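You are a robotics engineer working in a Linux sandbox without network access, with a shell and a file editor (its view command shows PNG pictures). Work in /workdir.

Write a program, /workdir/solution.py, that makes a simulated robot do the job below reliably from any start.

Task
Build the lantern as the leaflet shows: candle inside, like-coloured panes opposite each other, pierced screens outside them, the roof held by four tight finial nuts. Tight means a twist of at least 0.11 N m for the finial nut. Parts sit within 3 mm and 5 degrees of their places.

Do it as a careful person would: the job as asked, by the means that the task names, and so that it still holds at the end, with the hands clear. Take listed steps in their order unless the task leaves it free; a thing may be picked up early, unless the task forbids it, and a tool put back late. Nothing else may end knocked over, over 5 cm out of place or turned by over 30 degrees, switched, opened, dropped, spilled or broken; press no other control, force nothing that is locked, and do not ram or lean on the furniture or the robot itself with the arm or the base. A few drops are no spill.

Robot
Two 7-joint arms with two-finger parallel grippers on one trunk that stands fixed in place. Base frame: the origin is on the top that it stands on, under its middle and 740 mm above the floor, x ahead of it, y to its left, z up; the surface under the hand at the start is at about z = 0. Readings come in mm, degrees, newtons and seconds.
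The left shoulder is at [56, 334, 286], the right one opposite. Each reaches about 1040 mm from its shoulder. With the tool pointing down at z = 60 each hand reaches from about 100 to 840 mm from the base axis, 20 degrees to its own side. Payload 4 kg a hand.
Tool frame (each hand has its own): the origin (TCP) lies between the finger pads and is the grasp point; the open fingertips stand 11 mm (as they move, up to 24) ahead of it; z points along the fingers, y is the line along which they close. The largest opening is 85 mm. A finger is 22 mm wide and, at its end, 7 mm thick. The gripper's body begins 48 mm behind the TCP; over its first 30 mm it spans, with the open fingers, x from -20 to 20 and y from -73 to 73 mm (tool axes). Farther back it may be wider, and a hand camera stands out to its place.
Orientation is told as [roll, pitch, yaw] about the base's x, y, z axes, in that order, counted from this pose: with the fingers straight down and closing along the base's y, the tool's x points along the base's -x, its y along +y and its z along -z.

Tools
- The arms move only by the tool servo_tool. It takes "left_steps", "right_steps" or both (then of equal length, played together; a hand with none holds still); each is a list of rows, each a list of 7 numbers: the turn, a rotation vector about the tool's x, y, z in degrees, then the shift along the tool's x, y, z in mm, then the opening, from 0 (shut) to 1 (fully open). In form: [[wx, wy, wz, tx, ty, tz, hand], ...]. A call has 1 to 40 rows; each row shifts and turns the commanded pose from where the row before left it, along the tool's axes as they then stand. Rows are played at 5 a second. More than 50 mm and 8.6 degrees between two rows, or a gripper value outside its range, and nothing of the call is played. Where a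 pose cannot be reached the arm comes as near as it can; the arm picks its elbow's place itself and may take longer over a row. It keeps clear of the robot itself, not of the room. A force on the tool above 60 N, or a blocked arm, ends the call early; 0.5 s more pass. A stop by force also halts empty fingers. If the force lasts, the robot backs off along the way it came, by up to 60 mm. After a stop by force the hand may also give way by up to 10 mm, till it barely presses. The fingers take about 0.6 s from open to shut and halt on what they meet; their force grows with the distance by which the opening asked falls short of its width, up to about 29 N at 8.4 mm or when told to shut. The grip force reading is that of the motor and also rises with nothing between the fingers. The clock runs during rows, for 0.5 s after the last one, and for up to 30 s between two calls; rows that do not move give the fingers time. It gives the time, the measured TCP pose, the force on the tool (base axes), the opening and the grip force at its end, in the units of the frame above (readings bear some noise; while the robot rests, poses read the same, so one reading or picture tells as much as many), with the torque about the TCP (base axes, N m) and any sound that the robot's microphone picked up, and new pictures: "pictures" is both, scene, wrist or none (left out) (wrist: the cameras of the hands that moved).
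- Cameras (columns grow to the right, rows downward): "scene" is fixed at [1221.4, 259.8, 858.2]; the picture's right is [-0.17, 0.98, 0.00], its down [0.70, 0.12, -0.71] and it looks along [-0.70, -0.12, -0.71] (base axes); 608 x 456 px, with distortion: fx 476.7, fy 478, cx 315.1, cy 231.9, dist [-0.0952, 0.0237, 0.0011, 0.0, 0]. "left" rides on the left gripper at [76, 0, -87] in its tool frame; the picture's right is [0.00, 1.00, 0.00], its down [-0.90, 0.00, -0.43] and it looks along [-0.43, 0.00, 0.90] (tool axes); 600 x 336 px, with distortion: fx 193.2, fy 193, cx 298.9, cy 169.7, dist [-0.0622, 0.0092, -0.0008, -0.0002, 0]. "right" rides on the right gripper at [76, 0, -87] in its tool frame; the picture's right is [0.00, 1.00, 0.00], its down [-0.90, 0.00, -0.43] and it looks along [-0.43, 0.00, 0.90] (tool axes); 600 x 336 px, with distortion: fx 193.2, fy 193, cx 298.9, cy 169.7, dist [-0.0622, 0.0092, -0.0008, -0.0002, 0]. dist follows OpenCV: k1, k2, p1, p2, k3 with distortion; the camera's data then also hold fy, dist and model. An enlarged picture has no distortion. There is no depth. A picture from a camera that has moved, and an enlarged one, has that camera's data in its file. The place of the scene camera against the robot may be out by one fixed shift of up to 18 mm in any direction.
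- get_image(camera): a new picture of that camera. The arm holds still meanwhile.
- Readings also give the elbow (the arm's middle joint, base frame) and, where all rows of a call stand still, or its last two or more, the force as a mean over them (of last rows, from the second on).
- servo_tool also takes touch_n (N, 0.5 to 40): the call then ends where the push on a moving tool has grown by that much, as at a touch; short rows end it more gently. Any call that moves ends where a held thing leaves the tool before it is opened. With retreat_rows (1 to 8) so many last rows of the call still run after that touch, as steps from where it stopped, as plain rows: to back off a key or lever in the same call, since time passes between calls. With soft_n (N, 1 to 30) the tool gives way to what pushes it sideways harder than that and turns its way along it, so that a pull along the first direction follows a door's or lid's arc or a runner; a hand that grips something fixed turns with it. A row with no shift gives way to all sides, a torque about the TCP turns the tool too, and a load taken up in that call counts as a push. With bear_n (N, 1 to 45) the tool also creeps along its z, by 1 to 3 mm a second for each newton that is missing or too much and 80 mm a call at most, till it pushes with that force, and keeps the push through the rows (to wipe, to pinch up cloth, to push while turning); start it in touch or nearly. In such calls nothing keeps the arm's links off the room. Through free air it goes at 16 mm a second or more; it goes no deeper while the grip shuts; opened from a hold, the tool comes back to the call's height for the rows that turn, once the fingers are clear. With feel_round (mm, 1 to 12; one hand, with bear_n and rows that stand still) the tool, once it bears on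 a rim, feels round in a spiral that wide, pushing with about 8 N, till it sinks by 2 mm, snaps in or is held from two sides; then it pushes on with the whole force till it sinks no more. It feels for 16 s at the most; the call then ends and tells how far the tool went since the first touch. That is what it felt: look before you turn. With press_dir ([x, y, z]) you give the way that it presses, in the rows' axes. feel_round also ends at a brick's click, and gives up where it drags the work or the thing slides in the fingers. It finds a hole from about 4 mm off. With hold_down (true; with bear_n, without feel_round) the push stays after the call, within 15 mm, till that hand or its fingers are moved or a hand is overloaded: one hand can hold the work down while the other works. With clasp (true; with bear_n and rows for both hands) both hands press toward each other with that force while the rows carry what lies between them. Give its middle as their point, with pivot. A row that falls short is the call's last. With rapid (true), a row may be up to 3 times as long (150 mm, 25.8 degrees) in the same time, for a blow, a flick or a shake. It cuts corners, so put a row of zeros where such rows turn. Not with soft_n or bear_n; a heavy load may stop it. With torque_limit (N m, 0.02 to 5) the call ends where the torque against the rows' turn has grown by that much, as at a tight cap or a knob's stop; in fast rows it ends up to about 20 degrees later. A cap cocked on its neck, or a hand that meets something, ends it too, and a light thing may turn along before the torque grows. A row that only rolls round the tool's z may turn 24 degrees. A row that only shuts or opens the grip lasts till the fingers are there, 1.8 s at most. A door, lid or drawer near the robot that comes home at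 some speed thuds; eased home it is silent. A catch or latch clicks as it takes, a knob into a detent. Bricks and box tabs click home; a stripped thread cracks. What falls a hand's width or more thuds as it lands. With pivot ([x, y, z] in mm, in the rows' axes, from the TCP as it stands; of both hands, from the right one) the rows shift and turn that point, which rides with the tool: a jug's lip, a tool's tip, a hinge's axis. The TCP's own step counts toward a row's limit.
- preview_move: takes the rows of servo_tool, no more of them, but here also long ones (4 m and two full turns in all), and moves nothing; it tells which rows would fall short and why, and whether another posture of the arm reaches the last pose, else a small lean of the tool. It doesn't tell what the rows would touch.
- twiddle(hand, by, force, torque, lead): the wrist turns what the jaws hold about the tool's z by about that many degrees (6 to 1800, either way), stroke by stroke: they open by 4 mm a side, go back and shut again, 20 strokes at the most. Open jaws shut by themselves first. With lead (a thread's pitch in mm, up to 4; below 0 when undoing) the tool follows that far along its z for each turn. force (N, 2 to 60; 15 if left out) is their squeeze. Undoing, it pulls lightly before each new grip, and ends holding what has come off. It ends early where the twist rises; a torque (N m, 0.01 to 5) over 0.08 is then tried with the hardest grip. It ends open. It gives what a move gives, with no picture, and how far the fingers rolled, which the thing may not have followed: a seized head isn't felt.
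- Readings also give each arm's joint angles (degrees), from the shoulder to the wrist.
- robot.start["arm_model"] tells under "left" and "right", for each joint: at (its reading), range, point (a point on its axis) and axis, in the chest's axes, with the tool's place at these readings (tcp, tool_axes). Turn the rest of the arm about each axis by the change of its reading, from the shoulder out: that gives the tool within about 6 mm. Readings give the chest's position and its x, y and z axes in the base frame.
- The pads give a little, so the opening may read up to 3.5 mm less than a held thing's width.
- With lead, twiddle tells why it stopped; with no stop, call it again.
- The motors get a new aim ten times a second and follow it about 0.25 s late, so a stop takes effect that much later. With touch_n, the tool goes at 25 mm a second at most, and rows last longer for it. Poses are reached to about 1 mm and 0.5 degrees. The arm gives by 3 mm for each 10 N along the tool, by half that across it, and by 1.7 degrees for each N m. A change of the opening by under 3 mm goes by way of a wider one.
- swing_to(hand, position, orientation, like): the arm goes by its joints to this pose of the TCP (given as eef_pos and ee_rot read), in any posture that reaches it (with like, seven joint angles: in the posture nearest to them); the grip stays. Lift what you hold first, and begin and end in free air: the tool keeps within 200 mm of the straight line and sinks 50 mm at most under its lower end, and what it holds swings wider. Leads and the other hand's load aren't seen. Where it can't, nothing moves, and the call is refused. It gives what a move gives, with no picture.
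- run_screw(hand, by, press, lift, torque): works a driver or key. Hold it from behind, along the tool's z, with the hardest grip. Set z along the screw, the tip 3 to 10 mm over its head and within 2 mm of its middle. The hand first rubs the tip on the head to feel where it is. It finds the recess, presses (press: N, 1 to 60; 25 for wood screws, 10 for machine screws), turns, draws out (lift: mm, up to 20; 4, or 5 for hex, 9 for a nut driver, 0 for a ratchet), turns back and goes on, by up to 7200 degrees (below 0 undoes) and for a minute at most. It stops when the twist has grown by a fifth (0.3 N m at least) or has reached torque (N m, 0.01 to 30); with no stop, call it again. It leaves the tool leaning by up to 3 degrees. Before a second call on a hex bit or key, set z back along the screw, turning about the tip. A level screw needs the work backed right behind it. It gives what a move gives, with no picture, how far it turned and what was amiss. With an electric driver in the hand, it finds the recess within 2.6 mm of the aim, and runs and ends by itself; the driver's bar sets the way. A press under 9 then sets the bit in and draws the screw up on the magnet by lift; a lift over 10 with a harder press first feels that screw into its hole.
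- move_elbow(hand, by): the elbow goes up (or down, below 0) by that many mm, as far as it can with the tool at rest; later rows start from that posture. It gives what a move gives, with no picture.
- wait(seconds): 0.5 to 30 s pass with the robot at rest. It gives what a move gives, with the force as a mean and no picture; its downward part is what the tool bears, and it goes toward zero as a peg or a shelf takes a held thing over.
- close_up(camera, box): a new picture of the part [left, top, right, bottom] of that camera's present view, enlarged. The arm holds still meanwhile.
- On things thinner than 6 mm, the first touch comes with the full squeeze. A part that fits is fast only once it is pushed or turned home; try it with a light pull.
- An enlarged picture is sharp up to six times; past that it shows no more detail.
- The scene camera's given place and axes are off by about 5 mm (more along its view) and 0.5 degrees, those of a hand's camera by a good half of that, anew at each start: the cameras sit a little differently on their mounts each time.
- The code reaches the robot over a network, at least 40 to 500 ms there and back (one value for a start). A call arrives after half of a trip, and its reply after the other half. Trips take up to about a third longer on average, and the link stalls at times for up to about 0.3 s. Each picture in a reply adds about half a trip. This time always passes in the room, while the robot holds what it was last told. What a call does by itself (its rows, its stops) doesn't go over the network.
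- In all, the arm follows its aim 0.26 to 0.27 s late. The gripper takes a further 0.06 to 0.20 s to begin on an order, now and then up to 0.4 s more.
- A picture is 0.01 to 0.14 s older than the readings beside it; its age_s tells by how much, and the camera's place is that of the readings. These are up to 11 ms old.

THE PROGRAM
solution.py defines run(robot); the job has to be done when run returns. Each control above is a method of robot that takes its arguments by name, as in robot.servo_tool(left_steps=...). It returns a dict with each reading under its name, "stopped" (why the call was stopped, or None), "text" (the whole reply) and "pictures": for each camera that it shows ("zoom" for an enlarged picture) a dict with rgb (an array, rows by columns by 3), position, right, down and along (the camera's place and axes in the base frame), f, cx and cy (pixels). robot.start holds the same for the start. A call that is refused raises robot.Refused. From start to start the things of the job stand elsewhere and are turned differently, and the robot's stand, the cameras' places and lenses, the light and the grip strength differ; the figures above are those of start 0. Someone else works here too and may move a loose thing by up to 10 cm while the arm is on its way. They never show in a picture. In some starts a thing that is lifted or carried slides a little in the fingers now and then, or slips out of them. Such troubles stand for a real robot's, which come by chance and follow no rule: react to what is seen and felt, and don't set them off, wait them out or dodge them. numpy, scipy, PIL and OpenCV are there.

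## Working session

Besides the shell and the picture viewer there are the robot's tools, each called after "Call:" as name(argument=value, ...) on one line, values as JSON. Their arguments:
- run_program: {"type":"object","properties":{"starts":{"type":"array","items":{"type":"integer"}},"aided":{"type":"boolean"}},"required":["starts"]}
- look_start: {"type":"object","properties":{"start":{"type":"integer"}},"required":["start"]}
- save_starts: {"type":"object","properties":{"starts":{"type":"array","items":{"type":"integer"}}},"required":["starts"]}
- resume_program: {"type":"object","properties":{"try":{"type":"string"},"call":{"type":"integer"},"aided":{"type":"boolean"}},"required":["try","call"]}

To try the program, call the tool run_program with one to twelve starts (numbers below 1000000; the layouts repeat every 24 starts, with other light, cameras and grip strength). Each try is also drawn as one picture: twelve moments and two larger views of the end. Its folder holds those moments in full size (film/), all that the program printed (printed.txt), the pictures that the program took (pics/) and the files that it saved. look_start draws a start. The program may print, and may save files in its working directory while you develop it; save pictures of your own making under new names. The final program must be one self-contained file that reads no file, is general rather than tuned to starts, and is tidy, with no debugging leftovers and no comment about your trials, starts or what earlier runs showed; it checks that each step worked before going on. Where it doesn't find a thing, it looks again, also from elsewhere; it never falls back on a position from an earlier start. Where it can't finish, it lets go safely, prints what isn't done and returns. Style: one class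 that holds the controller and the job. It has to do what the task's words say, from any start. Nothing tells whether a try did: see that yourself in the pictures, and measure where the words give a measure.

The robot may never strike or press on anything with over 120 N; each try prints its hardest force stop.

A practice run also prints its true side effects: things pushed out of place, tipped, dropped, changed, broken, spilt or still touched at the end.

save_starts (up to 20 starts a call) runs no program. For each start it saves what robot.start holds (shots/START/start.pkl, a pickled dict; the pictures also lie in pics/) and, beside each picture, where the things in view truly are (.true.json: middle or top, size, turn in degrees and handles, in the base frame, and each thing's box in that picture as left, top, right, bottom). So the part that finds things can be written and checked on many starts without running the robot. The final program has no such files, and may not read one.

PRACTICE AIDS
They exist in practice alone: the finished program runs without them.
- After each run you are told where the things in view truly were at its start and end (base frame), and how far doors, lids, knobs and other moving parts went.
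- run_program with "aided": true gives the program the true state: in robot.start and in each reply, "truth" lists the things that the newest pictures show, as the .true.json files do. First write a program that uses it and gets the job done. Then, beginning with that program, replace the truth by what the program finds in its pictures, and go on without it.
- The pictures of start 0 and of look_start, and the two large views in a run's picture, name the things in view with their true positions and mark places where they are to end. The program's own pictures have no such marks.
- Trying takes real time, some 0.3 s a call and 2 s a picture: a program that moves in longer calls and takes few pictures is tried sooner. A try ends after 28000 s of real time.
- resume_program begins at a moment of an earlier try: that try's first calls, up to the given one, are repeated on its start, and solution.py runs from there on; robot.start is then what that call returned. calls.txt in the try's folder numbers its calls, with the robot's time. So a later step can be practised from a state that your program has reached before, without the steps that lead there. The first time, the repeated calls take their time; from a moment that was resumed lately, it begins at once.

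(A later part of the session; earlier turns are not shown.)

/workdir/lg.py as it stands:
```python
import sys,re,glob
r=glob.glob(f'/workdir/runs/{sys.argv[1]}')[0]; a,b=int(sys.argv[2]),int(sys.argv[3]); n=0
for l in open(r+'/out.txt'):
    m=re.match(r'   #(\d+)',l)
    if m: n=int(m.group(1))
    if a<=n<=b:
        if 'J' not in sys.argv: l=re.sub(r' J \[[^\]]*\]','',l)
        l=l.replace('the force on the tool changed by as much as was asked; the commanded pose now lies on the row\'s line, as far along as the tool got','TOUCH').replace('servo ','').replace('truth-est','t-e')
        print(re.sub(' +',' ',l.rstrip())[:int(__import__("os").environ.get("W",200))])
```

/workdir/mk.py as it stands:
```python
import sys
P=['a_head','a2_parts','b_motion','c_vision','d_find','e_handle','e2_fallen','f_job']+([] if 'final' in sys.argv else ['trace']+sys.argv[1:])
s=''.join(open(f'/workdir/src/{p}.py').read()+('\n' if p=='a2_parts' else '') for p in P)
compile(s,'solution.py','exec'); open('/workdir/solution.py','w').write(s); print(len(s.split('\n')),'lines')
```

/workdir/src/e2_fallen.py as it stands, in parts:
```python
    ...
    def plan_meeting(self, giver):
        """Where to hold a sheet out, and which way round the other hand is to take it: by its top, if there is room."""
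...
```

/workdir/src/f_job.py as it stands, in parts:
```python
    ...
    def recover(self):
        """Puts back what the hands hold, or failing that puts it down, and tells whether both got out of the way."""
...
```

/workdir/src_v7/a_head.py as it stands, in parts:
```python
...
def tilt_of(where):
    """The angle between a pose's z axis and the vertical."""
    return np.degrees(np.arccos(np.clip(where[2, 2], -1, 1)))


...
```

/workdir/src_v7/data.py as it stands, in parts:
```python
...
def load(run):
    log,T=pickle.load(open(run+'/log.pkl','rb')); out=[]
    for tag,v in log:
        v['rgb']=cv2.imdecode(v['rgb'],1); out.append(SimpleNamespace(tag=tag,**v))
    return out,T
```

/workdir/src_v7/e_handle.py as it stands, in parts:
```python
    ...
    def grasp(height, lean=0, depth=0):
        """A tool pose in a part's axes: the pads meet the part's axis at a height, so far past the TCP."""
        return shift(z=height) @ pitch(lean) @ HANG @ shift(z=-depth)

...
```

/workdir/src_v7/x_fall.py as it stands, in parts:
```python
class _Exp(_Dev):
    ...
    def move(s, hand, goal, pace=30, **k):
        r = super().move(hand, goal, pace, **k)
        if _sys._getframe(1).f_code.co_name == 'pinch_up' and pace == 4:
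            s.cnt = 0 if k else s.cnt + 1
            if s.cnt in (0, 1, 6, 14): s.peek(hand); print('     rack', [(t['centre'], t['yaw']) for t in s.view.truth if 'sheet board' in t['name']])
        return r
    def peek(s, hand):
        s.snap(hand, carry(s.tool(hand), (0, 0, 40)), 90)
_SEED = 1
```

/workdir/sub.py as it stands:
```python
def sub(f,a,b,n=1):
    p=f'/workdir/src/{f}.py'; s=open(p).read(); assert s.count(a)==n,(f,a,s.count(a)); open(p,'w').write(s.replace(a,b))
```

```bash
cd /workdir && W=150 python3 lg.py 036_start72 80 160 | grep -v "HELD" | head -110
```

```text
 #80 171s r [256.0, -77.5, 112.2] [-0.4, -0.1, -42.1] o 25.2 F [0.1, -0.3, -0.4]
 #81 173s r [256.1, -77.4, 112.3] [-0.3, -0.1, -42.1] o 3.2 F [0.0, -0.7, 0.5]
 #82 175s r [255.8, -77.0, 132.8] [-0.3, -0.1, -42.1] o 3.2 F [-0.4, -0.2, -0.6]
 #83 177s r [266.6, -41.7, 302.4] [-0.2, 0.0, -59.7] o 0.0 F [0.3, -0.6, -0.1] stopped in row 7 (right hand): the held thing left the tool; the comman
orange pane 1: the orange pane slipped out of the fingers
 #84 179s l [440.1, 397.7, 377.1] [-0.1, 0.0, 179.8] o 57.7 F [-0.1, -0.1, 0.2]
 #85 184s r [340.8, -370.8, 378.6] [0.4, 0.0, -179.8] o 0.0 F [0.2, 0.3, -0.2]
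 #86 187s swing r [339.7, -370.2, 376.1] [-0.1, 0.0, 179.8] o 0.0 F [-0.4, 1.3, 0.0]
STEP set_sheet ['orange pane', 0] # 86 cpu 29
 #87 190s r [257.9, -139.6, 311.9] [0.1, 0.0, 117.9] o 85.1 F [-0.1, 0.5, -0.2]
 #89 193s r [345.2, -22.5, 312.5] [0.0, 0.1, 127.0] o 85.1 F [0.5, -0.5, 0.3]
 #91 201s r [287.0, 24.5, 312.5] [0.0, -0.2, -22.4] o 85.1 F [-0.6, -0.1, -0.5]
 #93 203s r [195.0, -91.3, 312.8] [-0.1, 0.2, -13.0] o 85.1 F [0.3, 0.0, -0.1]
 match #88 toppled 0.67 [270. -89.1 31.1] y-43.1 t27.6
 match #90 toppled 0.62 [270. -89.1 31.1] y-43.1 t27.6
 match #92 toppled 0.70 [270. -89.1 31.1] y-43.1 t27.6
 match #94 toppled 0.78 [270. -89.1 31.1] y-43.1 t27.6
 match #88 toppled 0.65 [270.1 -89.1 31.1] y-43.1 t27.6
 match #90 toppled 0.60 [270.1 -89.1 31.1] y-43.1 t27.6
 match #92 toppled 0.70 [270.1 -89.1 31.1] y-43.1 t27.6
 match #94 toppled 0.78 [270.1 -89.1 31.1] y-43.1 t27.6
 #95 235s l [440.1, 397.8, 377.1] [-0.1, 0.0, 179.8] o 57.7 F [0.3, -0.3, 0.7]
 #96 239s r [199.7, -43.1, 118.3] [28.6, -29.3, -90.2] o 24.6 F [0.0, 0.2, 0.4]
 #97 244s r [229.4, -71.1, 71.1] [28.6, -29.3, -90.2] o 24.6 F [-0.5, 0.4, 0.1]
 #98 245s r [229.2, -71.0, 71.1] [28.6, -29.3, -90.2] o 16.7 F [-2.0, -0.8, 0.8]
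 #99 246s r [229.0, -71.3, 71.1] [28.5, -29.4, -90.0] o 16.3 F [-1.0, -0.4, -0.4]
 #100 248s r [228.6, -71.2, 71.1] [28.5, -29.5, -89.6] o 15.5 F [-1.2, -2.3, -0.1]
 #101 249s r [229.4, -71.1, 75.9] [28.5, -29.4, -90.0] o 9.9 F [-0.8, 0.1, 0.2] stopped in row 4 (right hand): the held thing left the tool; the comma
 #102 251s r [229.0, -72.2, 76.1] [28.2, -29.7, -89.9] o 10.3 F [-1.5, -1.8, 1.9]
 #103 253s r [229.2, -72.4, 76.6] [28.2, -29.6, -89.8] o 9.6 F [-1.3, -2.5, 2.0]
 #104 254s r [230.1, -70.2, 87.5] [28.5, -29.2, -89.8] o 8.1 F [2.1, 0.2, -0.5]
 #105 256s r [228.6, -70.1, 95.5] [28.9, -29.2, -90.3] o 8.1 F [1.1, 0.2, 0.6]
 #106 257s r [228.8, -70.8, 102.9] [28.8, -29.1, -90.4] o 6.8 F [1.9, 0.5, 0.4]
 #107 259s r [229.6, -70.6, 103.5] [28.6, -29.6, -89.6] o 6.7 F [5.9, 0.8, 1.8]
 #108 260s r [229.8, -69.5, 112.5] [28.7, -29.4, -89.6] o 5.1 F [4.9, 0.6, -0.3]
 #109 262s r [230.4, -69.3, 119.7] [28.8, -29.4, -89.8] o 3.7 F [5.3, 0.5, 0.8]
 #110 263s r [229.8, -70.0, 120.3] [28.8, -29.5, -89.9] o 3.7 F [4.6, 1.2, 1.6]
 #111 264s r [228.0, -70.0, 127.5] [28.8, -29.5, -90.6] o 3.7 F [3.2, 0.2, 1.3]
 #112 265s r [228.2, -70.4, 135.1] [28.8, -29.3, -91.0] o 3.2 F [0.0, -0.5, -0.7]
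 #113 267s r [227.6, -70.2, 143.9] [28.7, -29.1, -90.7] o 3.2 F [0.3, -0.7, -0.9]
 #114 268s r [227.7, -70.0, 151.5] [28.7, -29.1, -90.7] o 3.2 F [-0.6, -0.4, -1.3]
 #115 270s r [228.7, -69.9, 159.2] [28.7, -29.1, -90.6] o 3.2 F [-0.4, 0.0, 0.1]
 #116 271s r [228.1, -70.5, 167.8] [28.7, -29.1, -90.7] o 3.2 F [0.2, -0.3, 0.7]
 #117 272s r [227.8, -71.1, 175.1] [28.7, -29.2, -90.2] o 3.2 F [-0.2, -0.2, -0.1]
 #118 274s r [229.2, -70.0, 183.0] [28.7, -29.1, -90.2] o 3.2 F [1.4, 0.0, -0.1]
 #119 276s r [229.0, -70.5, 191.3] [28.7, -29.2, -90.2] o 3.2 F [-0.4, 0.8, -0.5]
 #120 277s r [228.4, -70.2, 199.2] [28.7, -29.2, -90.2] o 3.2 F [0.3, -0.5, 0.9]
 #121 278s r [228.4, -70.2, 199.1] [28.7, -29.2, -90.2] o 3.2 F [-0.9, -0.3, -0.5]
 #122 286s r [499.4, -47.9, 299.8] [-0.3, -35.0, 90.2] o 3.2 F [0.1, -0.7, -0.3]
 #123 290s l [359.3, 23.7, 461.3] [0.3, -9.9, -90.2] o 25.8 F [0.2, 0.4, -0.1]
 #125 295s l [639.1, 23.8, 461.7] [15.2, -17.2, -93.5] o 25.8 F [0.2, 0.0, -0.6]
 match #124 toppled 0.78 [501.5 -18.6 243.8] y90.2 t21.5
 match #126 toppled 0.52 [501.5 -18.6 243.8] y90.2 t21.5
 #127 299s l [498.3, 40.1, 398.5] [0.3, -21.4, -89.7] o 25.8 F [-0.2, -0.1, -0.9]
 #128 300s l [498.3, 37.4, 390.3] [0.3, -21.4, -89.7] o 25.8 F [-0.9, -0.1, -0.8]
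 #129 304s l [499.2, 17.6, 341.6] [0.3, -21.4, -89.8] o 25.8 F [0.0, 0.2, -0.3]
 #130 306s l [499.1, 17.7, 341.8] [0.2, -21.5, -89.8] o 3.1 F [-0.7, 0.0, 0.4]
 #131 307s r [499.2, -48.0, 300.2] [-0.3, -35.0, 90.3] o 25.8 F [0.3, -0.9, 0.3]
 #132 310s r [500.5, -84.0, 349.7] [-0.3, -35.0, 90.3] o 25.8 F [-0.2, 0.7, 0.3]
 #133 314s r [338.9, -370.0, 377.3] [-0.2, 0.0, 179.8] o 25.8 F [-1.0, -0.2, 0.9]
 #134 320s swing r [340.0, -370.3, 376.0] [0.2, 0.1, 179.9] o 25.8 F [0.4, -0.3, 0.0]
 #135 328s l [322.8, 165.1, 299.9] [0.1, 0.0, 72.9] o 3.1 F [0.3, 0.5, 0.1]
 match #136 frame 0.60 [372.2 148.5 0. ] y73.3 t0.0
 confirm frame True [-0.1 0.2 0. ]
 #137 330s l [324.6, 164.8, 278.6] [0.2, 0.0, 73.3] o 3.1 F [-0.1, -1.1, 0.5]
 #138 337s l [323.9, 165.3, 234.4] [0.2, -0.3, 73.3] o 3.1 F [0.4, 1.0, -0.1]
 lower -4.1
 #139 343s l [324.4, 165.2, 123.4] [0.2, -0.2, 73.4] o 3.1 F [1.8, 2.1, -0.1]
 #140 344s l [324.3, 164.2, 124.7] [0.2, -0.2, 73.4] o 13.7 F [0.4, -0.9, 0.5]
 #141 347s l [324.6, 164.3, 176.8] [0.1, -0.2, 73.3] o 13.7 F [-0.2, -0.2, 0.3]
 #142 348s l [324.5, 164.4, 176.6] [0.1, -0.2, 73.3] o 0.0 F [-0.4, 0.5, -0.5]
 #143 350s l [320.6, 163.6, 174.9] [0.1, -0.2, 73.3] o 0.0 F [0.7, 0.5, -0.6]
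 #144 352s l [320.8, 164.1, 165.8] [0.1, -0.2, 73.3] o 0.0 F [-0.3, 0.9, 0.0] stopped in row 9 (left hand): TOUCH
 #145 353s l [319.4, 164.4, 195.6] [0.0, -0.2, 73.3] o 0.0 F [0.1, -0.4, 0.3]
 probe 0.3
 #146 358s l [440.5, 400.4, 374.3] [0.2, 0.2, 179.8] o 0.0 F [-0.7, -0.4, 0.4]
STEP set_sheet ['orange pane', 180] # 146 cpu 109
 #147 361s r [140.0, -214.9, 207.3] [0.1, 0.1, -125.5] o 85.4 F [-0.6, -0.1, -1.0]
 match #148 orange pane 0.70 [ 184. -154.6 8. ] y138.0 t0.0
 inspect right orange pane True [ 184. -154.6 8. ] y138.0 t0.0
 choose orange pane ('take tw46 lean0 hold', '[ 0. 0. 105.] y180.0 t180.0', False) 0.0s
 #149 366s r [185.1, -155.6, 172.5] [0.0, 0.1, -41.9] o 26.0 F [0.2, -0.1, 0.1]
 match #150 orange pane 0.89 [ 184.1 -154.6 8. ] y-42.1 t0.0
 confirm orange pane True [ 0.1 -0. 0. ]
 #151 367s r [184.5, -155.3, 164.1] [0.0, 0.1, -41.9] o 26.0 F [0.0, -0.1, 0.7]
 #152 371s r [183.5, -154.6, 112.3] [0.0, 0.1, -41.9] o 26.0 F [-0.3, -0.6, 0.2]
 #153 372s r [183.6, -154.5, 112.4] [0.0, 0.1, -41.9] o 3.2 F [0.3, -0.1, 0.3]
 #154 374s r [183.6, -155.2, 132.4] [0.0, 0.1, -41.9] o 3.2 F [0.5, 0.3, -0.5]
 #155 378s r [419.9, 132.2, 299.7] [0.0, 0.1, -106.5] o 3.2 F [-0.4, 0.9, -1.2]
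 match #156 frame 0.59 [372.2 148. 0. ] y73.3 t0.0
 confirm frame True [-0. -0.5 0. ]
 #157 381s r [420.5, 133.4, 278.4] [0.0, 0.1, -106.5] o 3.2 F [0.4, -0.7, -1.2]
 #158 388s r [420.3, 134.5, 233.9] [0.1, 0.1, -106.5] o 3.2 F [0.5, 0.6, -0.6]
 lower -4.5
 #159 393s r [421.3, 134.3, 122.7] [0.0, 0.1, -106.5] o 3.2 F [0.1, 0.2, -0.7]
 #160 395s r [421.1, 134.4, 122.5] [0.0, 0.1, -106.5] o 14.0 F [-0.8, 0.3, -0.1]
```

View /workdir/runs/036_start72/film.png

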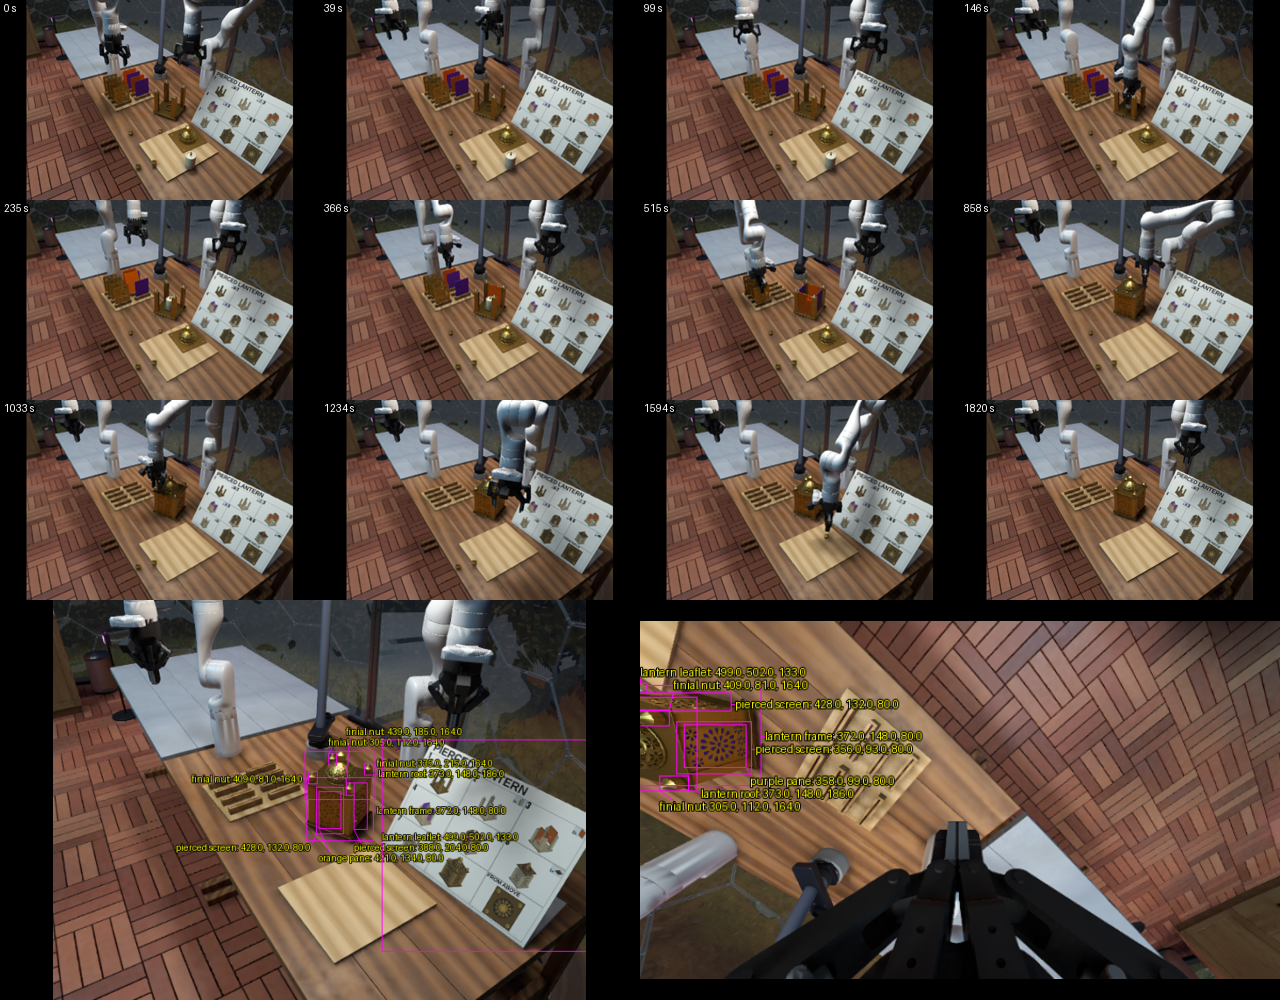

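```bash
cd /workdir && ls runs/030_start69/film | tail -4; python3 - <<'E'
import cv2,glob,numpy as np
ims=[]
for r in ['025_start51','029_start3','030_start69','030_start72','030_start73']:
    f=sorted(glob.glob(f'runs/{r}/film/*'))
    im=cv2.imread(f'runs/{r}/film.png')[600:1000,0:640]
    im=cv2.resize(im[60:300,100:420],None,fx=1.6,fy=1.6); cv2.putText(im,r,(5,15),0,.5,(255,255,255),1); ims.append(im)
ims.append(ims[0]*0)
cv2.imwrite('pics/m.png',np.vstack([np.hstack(ims[:3]),np.hstack(ims[3:])]))
E
for r in 025_start51 029_start3 030_start69 030_start72 030_start73; do grep -B1 "slipped" runs/$r/out.txt | head -2 | cut -c1-220; done
```

```text
08_294s.png
09_357s.png
10_451s.png
11_557s.png
   #205 459s servo r [318.9, -186.1, 307.4] [-0.2, 0.1, -65.3] o 0.2 F [-0.2, 0.2, 0.1] J [ 31  -1   2 107   0  74  86] stopped in row 7 (right hand): the held thing left the tool; the commanded pose is now the measured 
screen 3: the screen slipped out of the fingers
   #148 299s servo r [265.7, -88.1, 308.2] [-0.3, 0.3, -60.1] o 0.0 F [0.5, -0.4, -0.2] J [ 23   3 -27 103   1  74  69] stopped in row 7 (right hand): the held thing left the tool; the commanded pose is now the measured 
ERR the purple pane slipped out of the fingers
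   #194 437s servo r [324.5, -196.6, 303.8] [0.3, 0.1, -69.4] o 0.0 F [0.3, 0.1, 0.2] J [ 38  -1  12 108   0  72  84] stopped in row 7 (right hand): the held thing left the tool; the commanded pose is now the measured on
screen 3: the screen slipped out of the fingers
   #207 474s servo r [322.2, -182.5, 305.1] [0.3, 0.2, -55.5] o 0.0 F [-0.4, 0.2, -0.6] J [ 74  -2  44 108   1  73  95] stopped in row 6 (right hand): the held thing left the tool; the commanded pose is now the measured 
screen 3: the screen slipped out of the fingers
   #80 148s servo r [263.4, -52.0, 305.0] [0.2, 0.3, -64.8] o 0.0 F [0.0, 0.5, 0.2] J [ 12  10 -49 100   8  74  53] stopped in row 7 (right hand): the held thing left the tool; the commanded pose is now the measured one
orange pane 1: the orange pane slipped out of the fingers
```

View /workdir/pics/m.png

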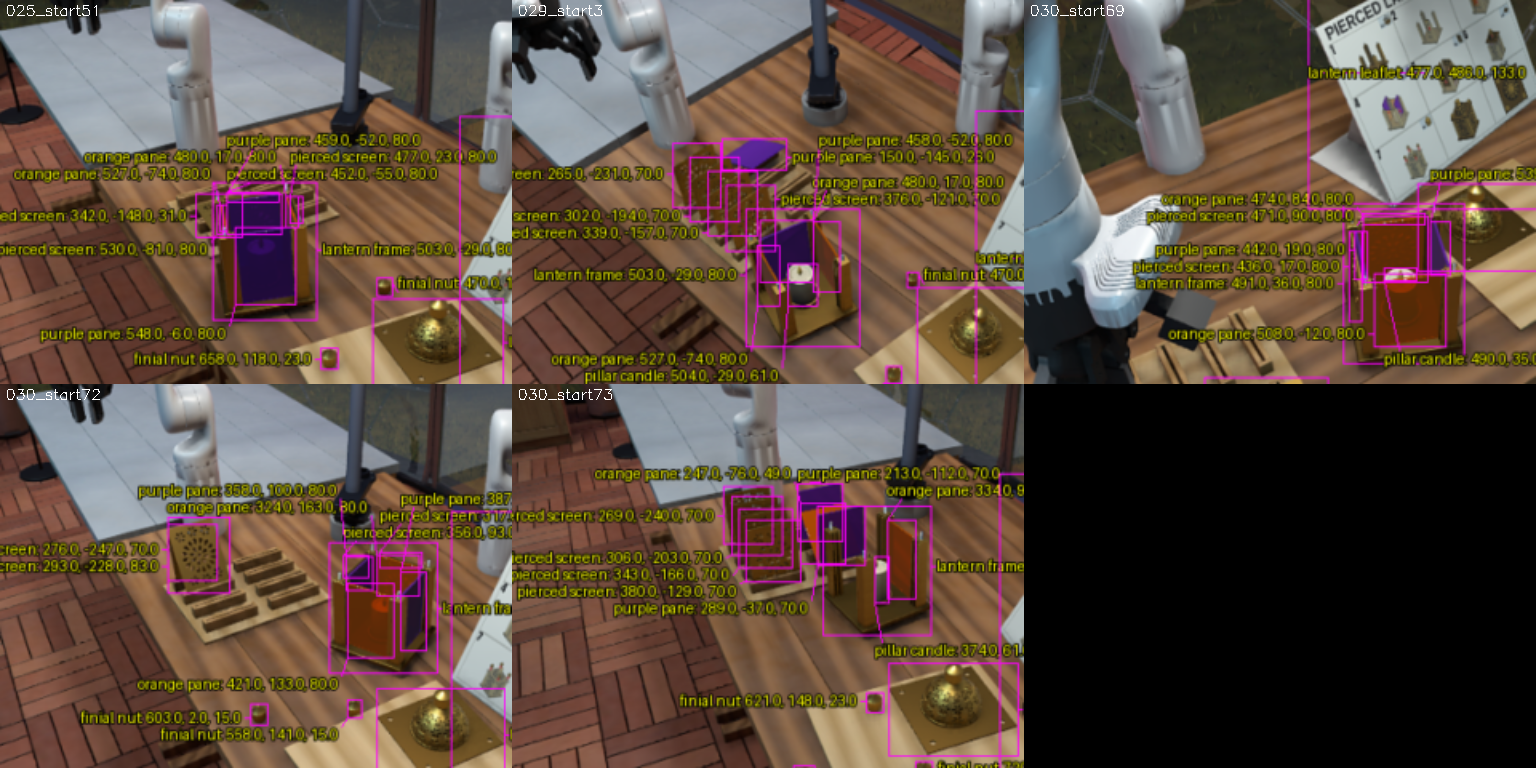

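```bash
cd /workdir && sed -i 's/_SEED = 1/_SEED = 2/' src/x_fall.py && python3 - <<'E'
from sub import sub
sub('x_fall',"if 'no finger' in str(e) or 'not found' in str(e): k = 4","if 'no finger' in str(e) or 'not found' in str(e) or k == 3: k = 4")
sub('x_fall',"print(name, e); s.recover()","print(name, e)\n                    if not s.recover(): print('ABORT', file=_OUT); return")
sub('x_fall',"    def move(s, hand, goal, pace=30, **k):\n        r = super().move(hand, goal, pace, **k)\n        if _sys._getframe(1).f_code.co_name == 'pinch_up' and pace == 4:","    def move(s, hand, goal, pace=30, **k):\n        r = super().move(hand, goal, pace, **k)\n        if _sys._getframe(1).f_code.co_name == 'pinch_up' and pace == 4:")
sub('x_fall',"if s.cnt in (0, 1, 6, 14)","if s.cnt in (0, 14)")
sub('x_fall',"    def peek(s, hand):","    def plan_meeting(s, giver):\n        w, end = super().plan_meeting(giver); print('  meet', giver, 'foot' if end[2, 2] < 0 else 'top', 'tilts %.0f %.0f' % (180 - tilt_of(w @ s.load[giver].hold), 180 - tilt_of(w @ end @ s.grasp(105))), s.robot.n, file=_OUT); return w, end\n    def peek(s, hand):")
E
python3 mk.py x_fall
```

```text
1484 lines
```

Call:
run_program(starts=[1,4,5,7,9,10,11,12], aided=true)

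```text
start 1: the program ran to its end; ended at 1112 s after 402 calls; force stops 0; side effects: none; picture: runs/037_start1/film.png
truly, at the start (base frame, mm): lantern frame middle [374.0, 62.0, 80.0], turned 142.0 degrees; pierced screen middle [269.0, -240.0, 70.0], turned -45.0 degrees; pierced screen middle [306.0, -203.0, 70.0], turned -45.0 degrees; pierced screen middle [343.0, -166.0, 70.0], turned -45.0 degrees; pierced screen middle [380.0, -129.0, 70.0], turned -45.0 degrees; orange pane middle [178.0, -147.0, 70.0], turned -45.0 degrees; purple pane middle [215.0, -110.0, 70.0], turned -45.0 degrees; orange pane middle [252.0, -73.0, 70.0], turned -45.0 degrees; purple pane middle [289.0, -37.0, 70.0], turned -45.0 degrees; pillar candle middle [723.0, 388.0, 43.0], turned 26.0 degrees; lantern roof middle [584.0, 253.0, 48.0], turned -139.0 degrees; finial nut middle [621.0, 148.0, 23.0], turned -164.0 degrees; finial nut middle [777.0, 107.0, 10.0], turned 125.0 degrees; finial nut middle [720.0, 251.0, 23.0], turned 136.0 degrees; finial nut middle [831.0, 285.0, 15.0], turned -144.0 degrees; lantern sheet board middle [279.0, -138.0, 15.0], turned 45.0 degrees
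truly, at the end (base frame, mm): lantern frame middle [374.0, 62.0, 80.0], turned 142.0 degrees; pierced screen middle [259.0, -245.0, 70.0], turned -48.0 degrees; pierced screen middle [305.0, -211.0, 48.0], turned -48.0 degrees; pierced screen middle [337.0, -174.0, 70.0], turned -48.0 degrees; pierced screen middle [376.0, -139.0, 70.0], turned -48.0 degrees; orange pane middle [414.0, 31.0, 80.0], turned 52.0 degrees; purple pane middle [406.0, 102.0, 80.0], turned -38.0 degrees; orange pane middle [333.0, 93.0, 80.0], turned -128.0 degrees; purple pane middle [343.0, 22.0, 80.0], turned -38.0 degrees; pillar candle middle [723.0, 388.0, 43.0], turned 26.0 degrees; lantern roof middle [584.0, 253.0, 48.0], turned -139.0 degrees; finial nut middle [621.0, 148.0, 23.0], turned -164.0 degrees; finial nut middle [777.0, 107.0, 10.0], turned 125.0 degrees; finial nut middle [720.0, 251.0, 23.0], turned 136.0 degrees; finial nut middle [831.0, 285.0, 15.0], turned -144.0 degrees; lantern leaflet middle [487.0, 484.0, 133.0], turned 36.0 degrees
TROUBLE 57 practice drop
  toppled True 67 orange pane [(50, [8.0, 91.0], 1)]
  pinch at [-44.7   0.   80.2] slant -34 tilt 41 104
  meet right top tilts 30 30 104
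OK orange pane 1 after 1 upside down 0
TROUBLE 138 practice drop
  toppled True 148 orange pane [(74, [0.0, 41.0], 1)]
  pinch at [53.5  0.  62. ] slant -40 tilt 48 155
TROUBLE 155 the fingers don't get round the orange pane
  toppled True 166 orange pane [(74, [0.0, 41.0], 1)]
  pinch at [59.9  0.  80.4] slant -40 tilt 48 199
  meet right top tilts 30 60 199
OK orange pane 2 after 2 upside down 1
TROUBLE 275 the screen can't be taken where it is
  toppled False 285 screen []
TROUBLE 285 not found
FAILED screen 1
TROUBLE 300 the screen can't be taken where it is
  toppled False 310 screen []
TROUBLE 310 not found
FAILED screen 2
TROUBLE 324 the screen can't be taken where it is
  toppled False 334 screen []
TROUBLE 334 not found
FAILED screen 3
TROUBLE 356 practice drop
  toppled True 366 screen [(51, [8.0, 88.0], 0)]
  pinch at [ -0.    0.  125.3] slant 0 tilt 51 368
TROUBLE 368 the left arm could not get to [ 372. -149.  126.]
  toppled True 379 screen [(51, [8.0, 88.0], 1)]
  pinch at [ -0.    0.  125.1] slant -10 tilt 41 385
TROUBLE 385 the fingers don't get round the screen
  toppled True 395 screen [(51, [8.0, 88.0], 0)]
  pinch at [-19.3   0.  125.3] slant 0 tilt 51 400
TROUBLE 400 the left arm could not get to [ 387. -163.  126.]
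FAILED screen 4
   #402 1112s servo r [340.2, -369.8, 375.6] [-0.2, -0.1, 179.7] o 85.0 F [-0.2, 0.1, -0.4] J [-7 -4  2 98  0 86  8] 402 calls

start 4: the program ran to its end; ended at 814 s after 260 calls; force stops 0; side effects: none; picture: runs/037_start4/film.png
truly, at the start (base frame, mm): lantern frame middle [355.0, 122.0, 80.0], turned -1.0 degrees; pierced screen middle [226.0, -207.0, 70.0], turned -41.0 degrees; pierced screen middle [260.0, -167.0, 70.0], turned -41.0 degrees; pierced screen middle [294.0, -128.0, 70.0], turned -41.0 degrees; pierced screen middle [328.0, -89.0, 70.0], turned -41.0 degrees; orange pane middle [129.0, -120.0, 70.0], turned -41.0 degrees; purple pane middle [163.0, -81.0, 70.0], turned -41.0 degrees; orange pane middle [197.0, -42.0, 70.0], turned -41.0 degrees; purple pane middle [231.0, -3.0, 70.0], turned -41.0 degrees; pillar candle middle [747.0, 410.0, 22.0], turned 129.0 degrees; lantern roof middle [535.0, 264.0, 48.0], turned 14.0 degrees; finial nut middle [500.0, -19.0, 15.0], turned -126.0 degrees; finial nut middle [695.0, 93.0, 15.0], turned -139.0 degrees; finial nut middle [676.0, 198.0, 23.0], turned 17.0 degrees; finial nut middle [757.0, 177.0, 15.0], turned 29.0 degrees; lantern sheet board middle [229.0, -104.0, 15.0], turned 49.0 degrees
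truly, at the end (base frame, mm): lantern frame middle [355.0, 122.0, 80.0], turned -1.0 degrees; pierced screen middle [157.0, -256.0, 6.0], turned -59.0 degrees; pierced screen middle [413.0, 121.0, 80.0], turned 89.0 degrees; pierced screen middle [353.0, 63.0, 80.0], turned 179.0 degrees; pierced screen middle [297.0, 123.0, 80.0], turned -91.0 degrees; orange pane middle [406.0, 121.0, 80.0], turned -91.0 degrees; purple pane middle [355.0, 173.0, 80.0], turned 179.0 degrees; orange pane middle [217.0, -14.0, 70.0], turned -56.0 degrees; purple pane middle [232.0, -2.0, 70.0], turned -42.0 degrees; pillar candle middle [747.0, 410.0, 22.0], turned 129.0 degrees; lantern roof middle [535.0, 264.0, 48.0], turned 14.0 degrees; finial nut middle [500.0, -19.0, 15.0], turned -126.0 degrees; finial nut middle [695.0, 93.0, 15.0], turned -139.0 degrees; finial nut middle [676.0, 198.0, 23.0], turned 17.0 degrees; finial nut middle [757.0, 177.0, 15.0], turned 29.0 degrees; lantern leaflet middle [417.0, 527.0, 133.0], turned 47.0 degrees
TROUBLE 58 practice drop
  toppled False 68 orange pane [(3, [8.0, 132.0], 32)]
TROUBLE 68 not found
FAILED orange pane 1
TROUBLE 99 the fingers missed the purple pane
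  toppled False 109 purple pane []
TROUBLE 109 not found
FAILED purple pane 1
TROUBLE 178 practice drop
  toppled True 188 screen [(90, [30.0, 32.0], 2)]
  pinch at [-44.8   0.   25.2] slant -40 tilt 50 215
  meet right top tilts 30 60 215
OK screen 3 after 1 upside down 0
TROUBLE 248 practice drop
  toppled True 258 screen [(94, [0.0, 12.0], 2)]
  pinch at [  0.2  -0.  104.1] slant -41 tilt 50 258
TROUBLE 258 no finger gets under the screen
FAILED screen 4
   #260 814s servo r [339.5, -370.0, 374.7] [0.1, 0.0, -180.0] o 84.7 F [0.3, -0.9, -0.1] J [-24  -4 -14  98  -1  86  10] 260 calls

start 5: the program ran to its end; ended at 694 s after 272 calls; force stops 0; side effects: none; picture: runs/037_start5/film.png
truly, at the start (base frame, mm): lantern frame middle [422.0, 49.0, 80.0], turned -104.0 degrees; pierced screen middle [187.0, -180.0, 70.0], turned -43.0 degrees; pierced screen middle [223.0, -142.0, 70.0], turned -43.0 degrees; pierced screen middle [259.0, -104.0, 70.0], turned -43.0 degrees; pierced screen middle [294.0, -67.0, 70.0], turned -43.0 degrees; orange pane middle [94.0, -90.0, 70.0], turned -43.0 degrees; purple pane middle [129.0, -52.0, 70.0], turned -43.0 degrees; orange pane middle [165.0, -15.0, 70.0], turned -43.0 degrees; purple pane middle [200.0, 23.0, 70.0], turned -43.0 degrees; pillar candle middle [563.0, 416.0, 51.0], turned -158.0 degrees; lantern roof middle [502.0, 304.0, 48.0], turned -135.0 degrees; finial nut middle [549.0, 115.0, 11.0], turned 137.0 degrees; finial nut middle [622.0, 178.0, 23.0], turned 38.0 degrees; finial nut middle [682.0, 162.0, 15.0], turned 119.0 degrees; finial nut middle [716.0, 376.0, 15.0], turned -36.0 degrees; lantern roof board middle [569.0, 294.0, 4.0], turned 45.0 degrees
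truly, at the end (base frame, mm): lantern frame middle [422.0, 49.0, 80.0], turned -104.0 degrees; pierced screen middle [190.0, -173.0, 70.0], turned -45.0 degrees; pierced screen middle [478.0, 35.0, 80.0], turned 76.0 degrees; pierced screen middle [408.0, -6.0, 80.0], turned 166.0 degrees; pierced screen middle [366.0, 63.0, 80.0], turned -104.0 degrees; orange pane middle [301.0, 350.0, 2.0], turned 107.0 degrees; purple pane middle [435.0, 99.0, 80.0], turned 166.0 degrees; orange pane middle [373.0, 61.0, 80.0], turned -104.0 degrees; purple pane middle [410.0, -1.0, 80.0], turned 166.0 degrees; pillar candle middle [563.0, 416.0, 51.0], turned -158.0 degrees; lantern roof middle [502.0, 304.0, 48.0], turned -135.0 degrees; finial nut middle [549.0, 115.0, 11.0], turned 137.0 degrees; finial nut middle [622.0, 178.0, 23.0], turned 38.0 degrees; finial nut middle [682.0, 162.0, 15.0], turned 119.0 degrees; finial nut middle [716.0, 376.0, 15.0], turned -36.0 degrees; lantern leaflet middle [404.0, 594.0, 133.0], turned 34.0 degrees
TROUBLE 70 the orange pane can't be taken where it is
  toppled True 80 orange pane []
  pinch at [ -9.7   0.  124.9] slant -20 tilt 4 109
  meet left foot tilts 90 90 109
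TROUBLE 110 practice drop
  toppled False 121 orange pane [(3, [240.0, 369.0], 633)]
TROUBLE 121 not found
FAILED orange pane 2
TROUBLE 209 practice drop
  toppled True 219 screen [(90, [30.0, 32.0], 2)]
  pinch at [-44.7   0.   71.1] slant -38 tilt 52 247
  meet right top tilts 25 50 247
OK screen 3 after 1 upside down 0
   #272 694s servo l [441.0, 398.1, 377.1] [0.1, 0.3, -179.8] o 0.0 F [-0.1, 0.0, 1.0] J [-15  10  -6  83   1  87   9] 272 calls

start 7: the program ran to its end; ended at 508 s after 186 calls; force stops 0; side effects: none; picture: runs/037_start7/film.png
truly, at the start (base frame, mm): lantern frame middle [453.0, 42.0, 80.0], turned 18.0 degrees; pierced screen middle [222.0, -191.0, 70.0], turned -48.0 degrees; pierced screen middle [261.0, -156.0, 70.0], turned -48.0 degrees; pierced screen middle [300.0, -121.0, 70.0], turned -48.0 degrees; pierced screen middle [338.0, -86.0, 70.0], turned -48.0 degrees; orange pane middle [136.0, -94.0, 70.0], turned -48.0 degrees; purple pane middle [175.0, -59.0, 70.0], turned -48.0 degrees; orange pane middle [214.0, -24.0, 70.0], turned -48.0 degrees; purple pane middle [252.0, 11.0, 70.0], turned -48.0 degrees; pillar candle middle [695.0, 452.0, 22.0], turned -40.0 degrees; lantern roof middle [538.0, 273.0, 48.0], turned -136.0 degrees; finial nut middle [618.0, 91.0, 23.0], turned 24.0 degrees; finial nut middle [637.0, 143.0, 23.0], turned 173.0 degrees; finial nut middle [654.0, 233.0, 23.0], turned 24.0 degrees; finial nut middle [775.0, 326.0, 15.0], turned -1.0 degrees; lantern leaflet middle [463.0, 523.0, 133.0], turned 44.0 degrees
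truly, at the end (base frame, mm): lantern frame middle [453.0, 42.0, 80.0], turned 18.0 degrees; pierced screen middle [222.0, -191.0, 70.0], turned -48.0 degrees; pierced screen middle [234.0, -44.0, 31.0], turned 42.0 degrees; pierced screen middle [398.0, 24.0, 80.0], turned -72.0 degrees; pierced screen middle [435.0, 97.0, 80.0], turned -162.0 degrees; orange pane middle [60.0, -126.0, 7.0], turned -60.0 degrees; purple pane middle [501.0, 57.0, 80.0], turned -72.0 degrees; orange pane middle [438.0, 91.0, 80.0], turned -162.0 degrees; purple pane middle [405.0, 26.0, 80.0], turned -72.0 degrees; pillar candle middle [695.0, 452.0, 22.0], turned -40.0 degrees; lantern roof middle [538.0, 273.0, 48.0], turned -136.0 degrees; finial nut middle [618.0, 91.0, 23.0], turned 24.0 degrees; finial nut middle [637.0, 143.0, 23.0], turned 173.0 degrees; finial nut middle [654.0, 233.0, 23.0], turned 24.0 degrees; finial nut middle [775.0, 326.0, 15.0], turned -1.0 degrees; lantern leaflet middle [463.0, 523.0, 133.0], turned 44.0 degrees
TROUBLE 76 practice drop
  toppled False 86 orange pane []
TROUBLE 86 not found
FAILED orange pane 2
TROUBLE 174 practice drop
  toppled False 184 screen [(90, [30.0, 32.0], 123)]
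TROUBLE 184 not found
FAILED screen 3
   #186 508s servo r [340.1, -370.5, 375.0] [-0.1, -0.1, 180.0] o 85.0 F [0.1, 0.2, -0.1] J [-42  -4 -31  97  -2  86  12] 186 calls

start 9: the program ran to its end; ended at 722 s after 287 calls; force stops 0; side effects: none; picture: runs/037_start9/film.png
truly, at the start (base frame, mm): lantern frame middle [506.0, -20.0, 80.0], turned -11.0 degrees; pierced screen middle [254.0, -242.0, 70.0], turned -52.0 degrees; pierced screen middle [294.0, -210.0, 70.0], turned -52.0 degrees; pierced screen middle [335.0, -178.0, 70.0], turned -52.0 degrees; pierced screen middle [376.0, -146.0, 70.0], turned -52.0 degrees; orange pane middle [174.0, -140.0, 70.0], turned -52.0 degrees; purple pane middle [215.0, -107.0, 70.0], turned -52.0 degrees; orange pane middle [256.0, -75.0, 70.0], turned -52.0 degrees; purple pane middle [296.0, -43.0, 70.0], turned -52.0 degrees; pillar candle middle [742.0, 396.0, 22.0], turned 136.0 degrees; lantern roof middle [574.0, 243.0, 48.0], turned -133.0 degrees; finial nut middle [454.0, 120.0, 15.0], turned -116.0 degrees; finial nut middle [687.0, 38.0, 15.0], turned -175.0 degrees; finial nut middle [734.0, 164.0, 23.0], turned -133.0 degrees; finial nut middle [795.0, 224.0, 23.0], turned 80.0 degrees; lantern sheet board middle [275.0, -142.0, 15.0], turned 38.0 degrees
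truly, at the end (base frame, mm): lantern frame middle [506.0, -20.0, 80.0], turned -11.0 degrees; pierced screen middle [254.0, -250.0, 70.0], turned -48.0 degrees; pierced screen middle [292.0, -217.0, 70.0], turned -48.0 degrees; pierced screen middle [496.0, -76.0, 80.0], turned -11.0 degrees; pierced screen middle [449.0, -9.0, 80.0], turned -101.0 degrees; orange pane middle [557.0, -30.0, 80.0], turned -101.0 degrees; purple pane middle [516.0, 30.0, 80.0], turned 169.0 degrees; orange pane middle [457.0, -9.0, 80.0], turned -101.0 degrees; purple pane middle [365.0, -9.0, 6.0], turned -61.0 degrees; pillar candle middle [742.0, 396.0, 22.0], turned 136.0 degrees; lantern roof middle [574.0, 243.0, 48.0], turned -133.0 degrees; finial nut middle [454.0, 120.0, 15.0], turned -116.0 degrees; finial nut middle [687.0, 38.0, 15.0], turned -175.0 degrees; finial nut middle [734.0, 164.0, 23.0], turned -133.0 degrees; finial nut middle [795.0, 224.0, 23.0], turned 80.0 degrees; lantern leaflet middle [479.0, 512.0, 133.0], turned 39.0 degrees
TROUBLE 95 practice drop
  toppled True 105 purple pane [(94, [0.0, 13.0], 2)]
TROUBLE 105 no finger gets under the purple pane
FAILED purple pane 1
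TROUBLE 117 practice drop
  toppled True 127 purple pane [(90, [30.0, 33.0], 1), (94, [0.0, 13.0], 108)]
  pinch at [ -9.7   0.  131.9] slant -50 tilt 41 161
  meet right foot tilts 100 80 161
  meet left top tilts 80 100 174
OK purple pane 2 after 1 upside down 0
TROUBLE 227 practice drop
  toppled True 237 screen [(28, [27.0, 138.0], 1)]
  pinch at [45.9  0.  44.1] slant -9 tilt 59 263
  meet right top tilts 50 10 263
OK screen 2 after 1 upside down 0
   #287 722s servo l [439.9, 400.0, 375.1] [0.1, 0.1, -179.9] o 0.0 F [0.4, 0.1, 0.8] J [10 10 25 84 -4 87 15] 287 calls

start 10: the program ran to its end; ended at 699 s after 272 calls; force stops 0; side effects: none; picture: runs/037_start10/film.png
truly, at the start (base frame, mm): lantern frame middle [454.0, 39.0, 80.0], turned 145.0 degrees; pierced screen middle [264.0, -245.0, 70.0], turned -41.0 degrees; pierced screen middle [298.0, -205.0, 70.0], turned -41.0 degrees; pierced screen middle [332.0, -166.0, 70.0], turned -41.0 degrees; pierced screen middle [366.0, -126.0, 70.0], turned -41.0 degrees; orange pane middle [166.0, -160.0, 70.0], turned -41.0 degrees; purple pane middle [200.0, -120.0, 70.0], turned -41.0 degrees; orange pane middle [234.0, -81.0, 70.0], turned -41.0 degrees; purple pane middle [268.0, -41.0, 70.0], turned -41.0 degrees; pillar candle middle [720.0, 356.0, 51.0], turned -126.0 degrees; lantern roof middle [565.0, 255.0, 48.0], turned 56.0 degrees; finial nut middle [560.0, -17.0, 15.0], turned 152.0 degrees; finial nut middle [734.0, 139.0, 23.0], turned -97.0 degrees; finial nut middle [786.0, 199.0, 23.0], turned -1.0 degrees; finial nut middle [829.0, 243.0, 23.0], turned 52.0 degrees; lantern sheet board middle [266.0, -143.0, 15.0], turned 49.0 degrees
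truly, at the end (base frame, mm): lantern frame middle [454.0, 39.0, 80.0], turned 145.0 degrees; pierced screen middle [261.0, -246.0, 70.0], turned -42.0 degrees; pierced screen middle [296.0, -207.0, 70.0], turned -42.0 degrees; pierced screen middle [421.0, -9.0, 80.0], turned 145.0 degrees; pierced screen middle [272.0, -3.0, 21.0], turned -132.0 degrees; orange pane middle [496.0, 11.0, 80.0], turned -125.0 degrees; purple pane middle [483.0, 81.0, 80.0], turned -35.0 degrees; orange pane middle [412.0, 69.0, 80.0], turned -125.0 degrees; purple pane middle [425.0, -2.0, 80.0], turned -35.0 degrees; pillar candle middle [720.0, 356.0, 51.0], turned -126.0 degrees; lantern roof middle [565.0, 255.0, 48.0], turned 56.0 degrees; finial nut middle [560.0, -17.0, 15.0], turned 152.0 degrees; finial nut middle [734.0, 139.0, 23.0], turned -97.0 degrees; finial nut middle [786.0, 199.0, 23.0], turned -1.0 degrees; finial nut middle [829.0, 243.0, 23.0], turned 52.0 degrees; lantern leaflet middle [452.0, 467.0, 133.0], turned 45.0 degrees
TROUBLE 114 practice drop
  toppled True 124 purple pane [(90, [30.0, 33.0], 1)]
  pinch at [53.   0.  59.9] slant -38 tilt 52 152
  meet right top tilts 45 60 152
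OK purple pane 2 after 1 upside down 0
TROUBLE 185 practice drop
  toppled False 195 screen [(90, [0.0, 42.0], 164)]
TROUBLE 195 not found
FAILED screen 1
TROUBLE 207 practice drop
  toppled True 217 screen [(96, [18.0, 34.0], 1), (90, [0.0, 42.0], 157)]
  pinch at [-43.7   0.   62. ] slant -50 tilt 40 247
  meet right top tilts 30 60 247
OK screen 2 after 1 upside down 0
   #272 699s servo l [441.1, 400.0, 376.8] [0.0, -0.2, -179.9] o 0.0 F [0.3, 0.0, 0.8] J [16 11 34 83 -6 88 17] 272 calls

start 11: the program ran to its end; ended at 635 s after 258 calls; force stops 0; side effects: none; picture: runs/037_start11/film.png
truly, at the start (base frame, mm): lantern frame middle [477.0, 0.0, 80.0], turned -57.0 degrees; pierced screen middle [271.0, -237.0, 70.0], turned -38.0 degrees; pierced screen middle [303.0, -196.0, 70.0], turned -38.0 degrees; pierced screen middle [336.0, -155.0, 70.0], turned -38.0 degrees; pierced screen middle [368.0, -115.0, 70.0], turned -38.0 degrees; orange pane middle [170.0, -155.0, 70.0], turned -38.0 degrees; purple pane middle [202.0, -115.0, 70.0], turned -38.0 degrees; orange pane middle [234.0, -74.0, 70.0], turned -38.0 degrees; purple pane middle [267.0, -33.0, 70.0], turned -38.0 degrees; pillar candle middle [682.0, 301.0, 51.0], turned -158.0 degrees; lantern roof middle [565.0, 209.0, 48.0], turned 168.0 degrees; finial nut middle [619.0, -20.0, 15.0], turned -18.0 degrees; finial nut middle [734.0, 68.0, 10.0], turned 158.0 degrees; finial nut middle [835.0, 185.0, 15.0], turned -86.0 degrees; finial nut middle [756.0, 251.0, 23.0], turned 143.0 degrees; lantern roof board middle [640.0, 223.0, 4.0], turned 45.0 degrees
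truly, at the end (base frame, mm): lantern frame middle [478.0, 0.0, 80.0], turned -57.0 degrees; pierced screen middle [206.0, -294.0, 6.0], turned -60.0 degrees; pierced screen middle [510.0, -48.0, 80.0], turned -147.0 degrees; pierced screen middle [430.0, -32.0, 80.0], turned -57.0 degrees; pierced screen middle [446.0, 48.0, 80.0], turned -147.0 degrees; orange pane middle [506.0, -43.0, 80.0], turned -147.0 degrees; purple pane middle [520.0, 27.0, 80.0], turned 123.0 degrees; orange pane middle [450.0, 43.0, 80.0], turned -147.0 degrees; purple pane middle [436.0, -28.0, 80.0], turned -57.0 degrees; pillar candle middle [682.0, 301.0, 51.0], turned -158.0 degrees; lantern roof middle [565.0, 209.0, 48.0], turned 168.0 degrees; finial nut middle [619.0, -20.0, 15.0], turned -18.0 degrees; finial nut middle [734.0, 68.0, 10.0], turned 158.0 degrees; finial nut middle [835.0, 185.0, 15.0], turned -86.0 degrees; finial nut middle [756.0, 251.0, 23.0], turned 143.0 degrees; lantern leaflet middle [482.0, 512.0, 133.0], turned 40.0 degrees
TROUBLE 114 practice drop
  toppled True 124 purple pane [(111, [0.0, 48.0], 1)]
  pinch at [ 9.7  0.  -0.5] slant -30 tilt 39 155
  meet right top tilts 100 80 155
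OK purple pane 2 after 1 upside down 0
TROUBLE 246 practice drop
  toppled True 256 screen [(93, [0.0, 12.0], 2)]
  pinch at [ -1.6  -0.  105.8] slant -47 tilt 39 256
TROUBLE 256 no finger gets under the screen
FAILED screen 4
   #258 635s servo r [339.7, -370.3, 374.4] [-0.1, -0.1, 179.9] o 85.3 F [0.1, -0.2, -0.6] J [-2 -4  6 98  0 86  8] 258 calls

start 12: the program ran to its end; ended at 845 s after 357 calls; force stops 0; side effects: none; picture: runs/037_start12/film.png
truly, at the start (base frame, mm): lantern frame middle [307.0, 173.0, 80.0], turned 25.0 degrees; pierced screen middle [222.0, -201.0, 70.0], turned -46.0 degrees; pierced screen middle [260.0, -165.0, 70.0], turned -46.0 degrees; pierced screen middle [297.0, -128.0, 70.0], turned -46.0 degrees; pierced screen middle [334.0, -92.0, 70.0], turned -46.0 degrees; orange pane middle [132.0, -107.0, 70.0], turned -46.0 degrees; purple pane middle [170.0, -71.0, 70.0], turned -46.0 degrees; orange pane middle [207.0, -34.0, 70.0], turned -46.0 degrees; purple pane middle [244.0, 2.0, 70.0], turned -46.0 degrees; pillar candle middle [684.0, 481.0, 43.0], turned 93.0 degrees; lantern roof middle [544.0, 272.0, 48.0], turned -134.0 degrees; finial nut middle [454.0, 22.0, 15.0], turned -172.0 degrees; finial nut middle [686.0, 97.0, 15.0], turned -136.0 degrees; finial nut middle [735.0, 158.0, 15.0], turned 176.0 degrees; finial nut middle [787.0, 260.0, 23.0], turned 1.0 degrees; lantern leaflet middle [441.0, 531.0, 133.0], turned 31.0 degrees
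truly, at the end (base frame, mm): lantern frame middle [307.0, 173.0, 80.0], turned 25.0 degrees; pierced screen middle [222.0, -201.0, 70.0], turned -46.0 degrees; pierced screen middle [331.0, 120.0, 80.0], turned -156.0 degrees; pierced screen middle [254.0, 149.0, 80.0], turned -65.0 degrees; pierced screen middle [284.0, 226.0, 80.0], turned -155.0 degrees; orange pane middle [329.0, 127.0, 80.0], turned -155.0 degrees; purple pane middle [354.0, 194.0, 80.0], turned 114.0 degrees; orange pane middle [285.0, 220.0, 80.0], turned 25.0 degrees; purple pane middle [261.0, 153.0, 80.0], turned -65.0 degrees; pillar candle middle [684.0, 481.0, 43.0], turned 93.0 degrees; lantern roof middle [544.0, 272.0, 48.0], turned -134.0 degrees; finial nut middle [454.0, 22.0, 15.0], turned -172.0 degrees; finial nut middle [686.0, 97.0, 15.0], turned -136.0 degrees; finial nut middle [735.0, 158.0, 15.0], turned 176.0 degrees; finial nut middle [787.0, 260.0, 23.0], turned 1.0 degrees; lantern leaflet middle [441.0, 531.0, 133.0], turned 31.0 degrees
TROUBLE 57 practice drop
  toppled True 67 orange pane [(28, [29.0, 141.0], 1)]
  pinch at [43.9  0.  60.9] slant -33 tilt 29 103
  meet right top tilts 35 10 103
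OK orange pane 1 after 1 upside down 0
TROUBLE 176 practice drop
  toppled True 186 purple pane [(90, [30.0, 33.0], 1)]
  pinch at [ 26.9   0.  132. ] slant -38 tilt 52 217
  meet left foot tilts 75 90 217
  meet right top tilts 100 80 229
OK purple pane 2 after 1 upside down 0
TROUBLE 300 practice drop
  toppled True 310 screen [(28, [27.0, 140.0], 1)]
  pinch at [46.1  0.  44.2] slant 0 tilt 62 333
  meet right top tilts 50 10 333
OK screen 3 after 1 upside down 0
   #357 845s servo l [438.8, 399.4, 376.1] [0.3, 0.1, 179.7] o 0.1 F [0.5, -0.8, -0.4] J [-7 10  4 83 -1 87 12] 357 calls
```

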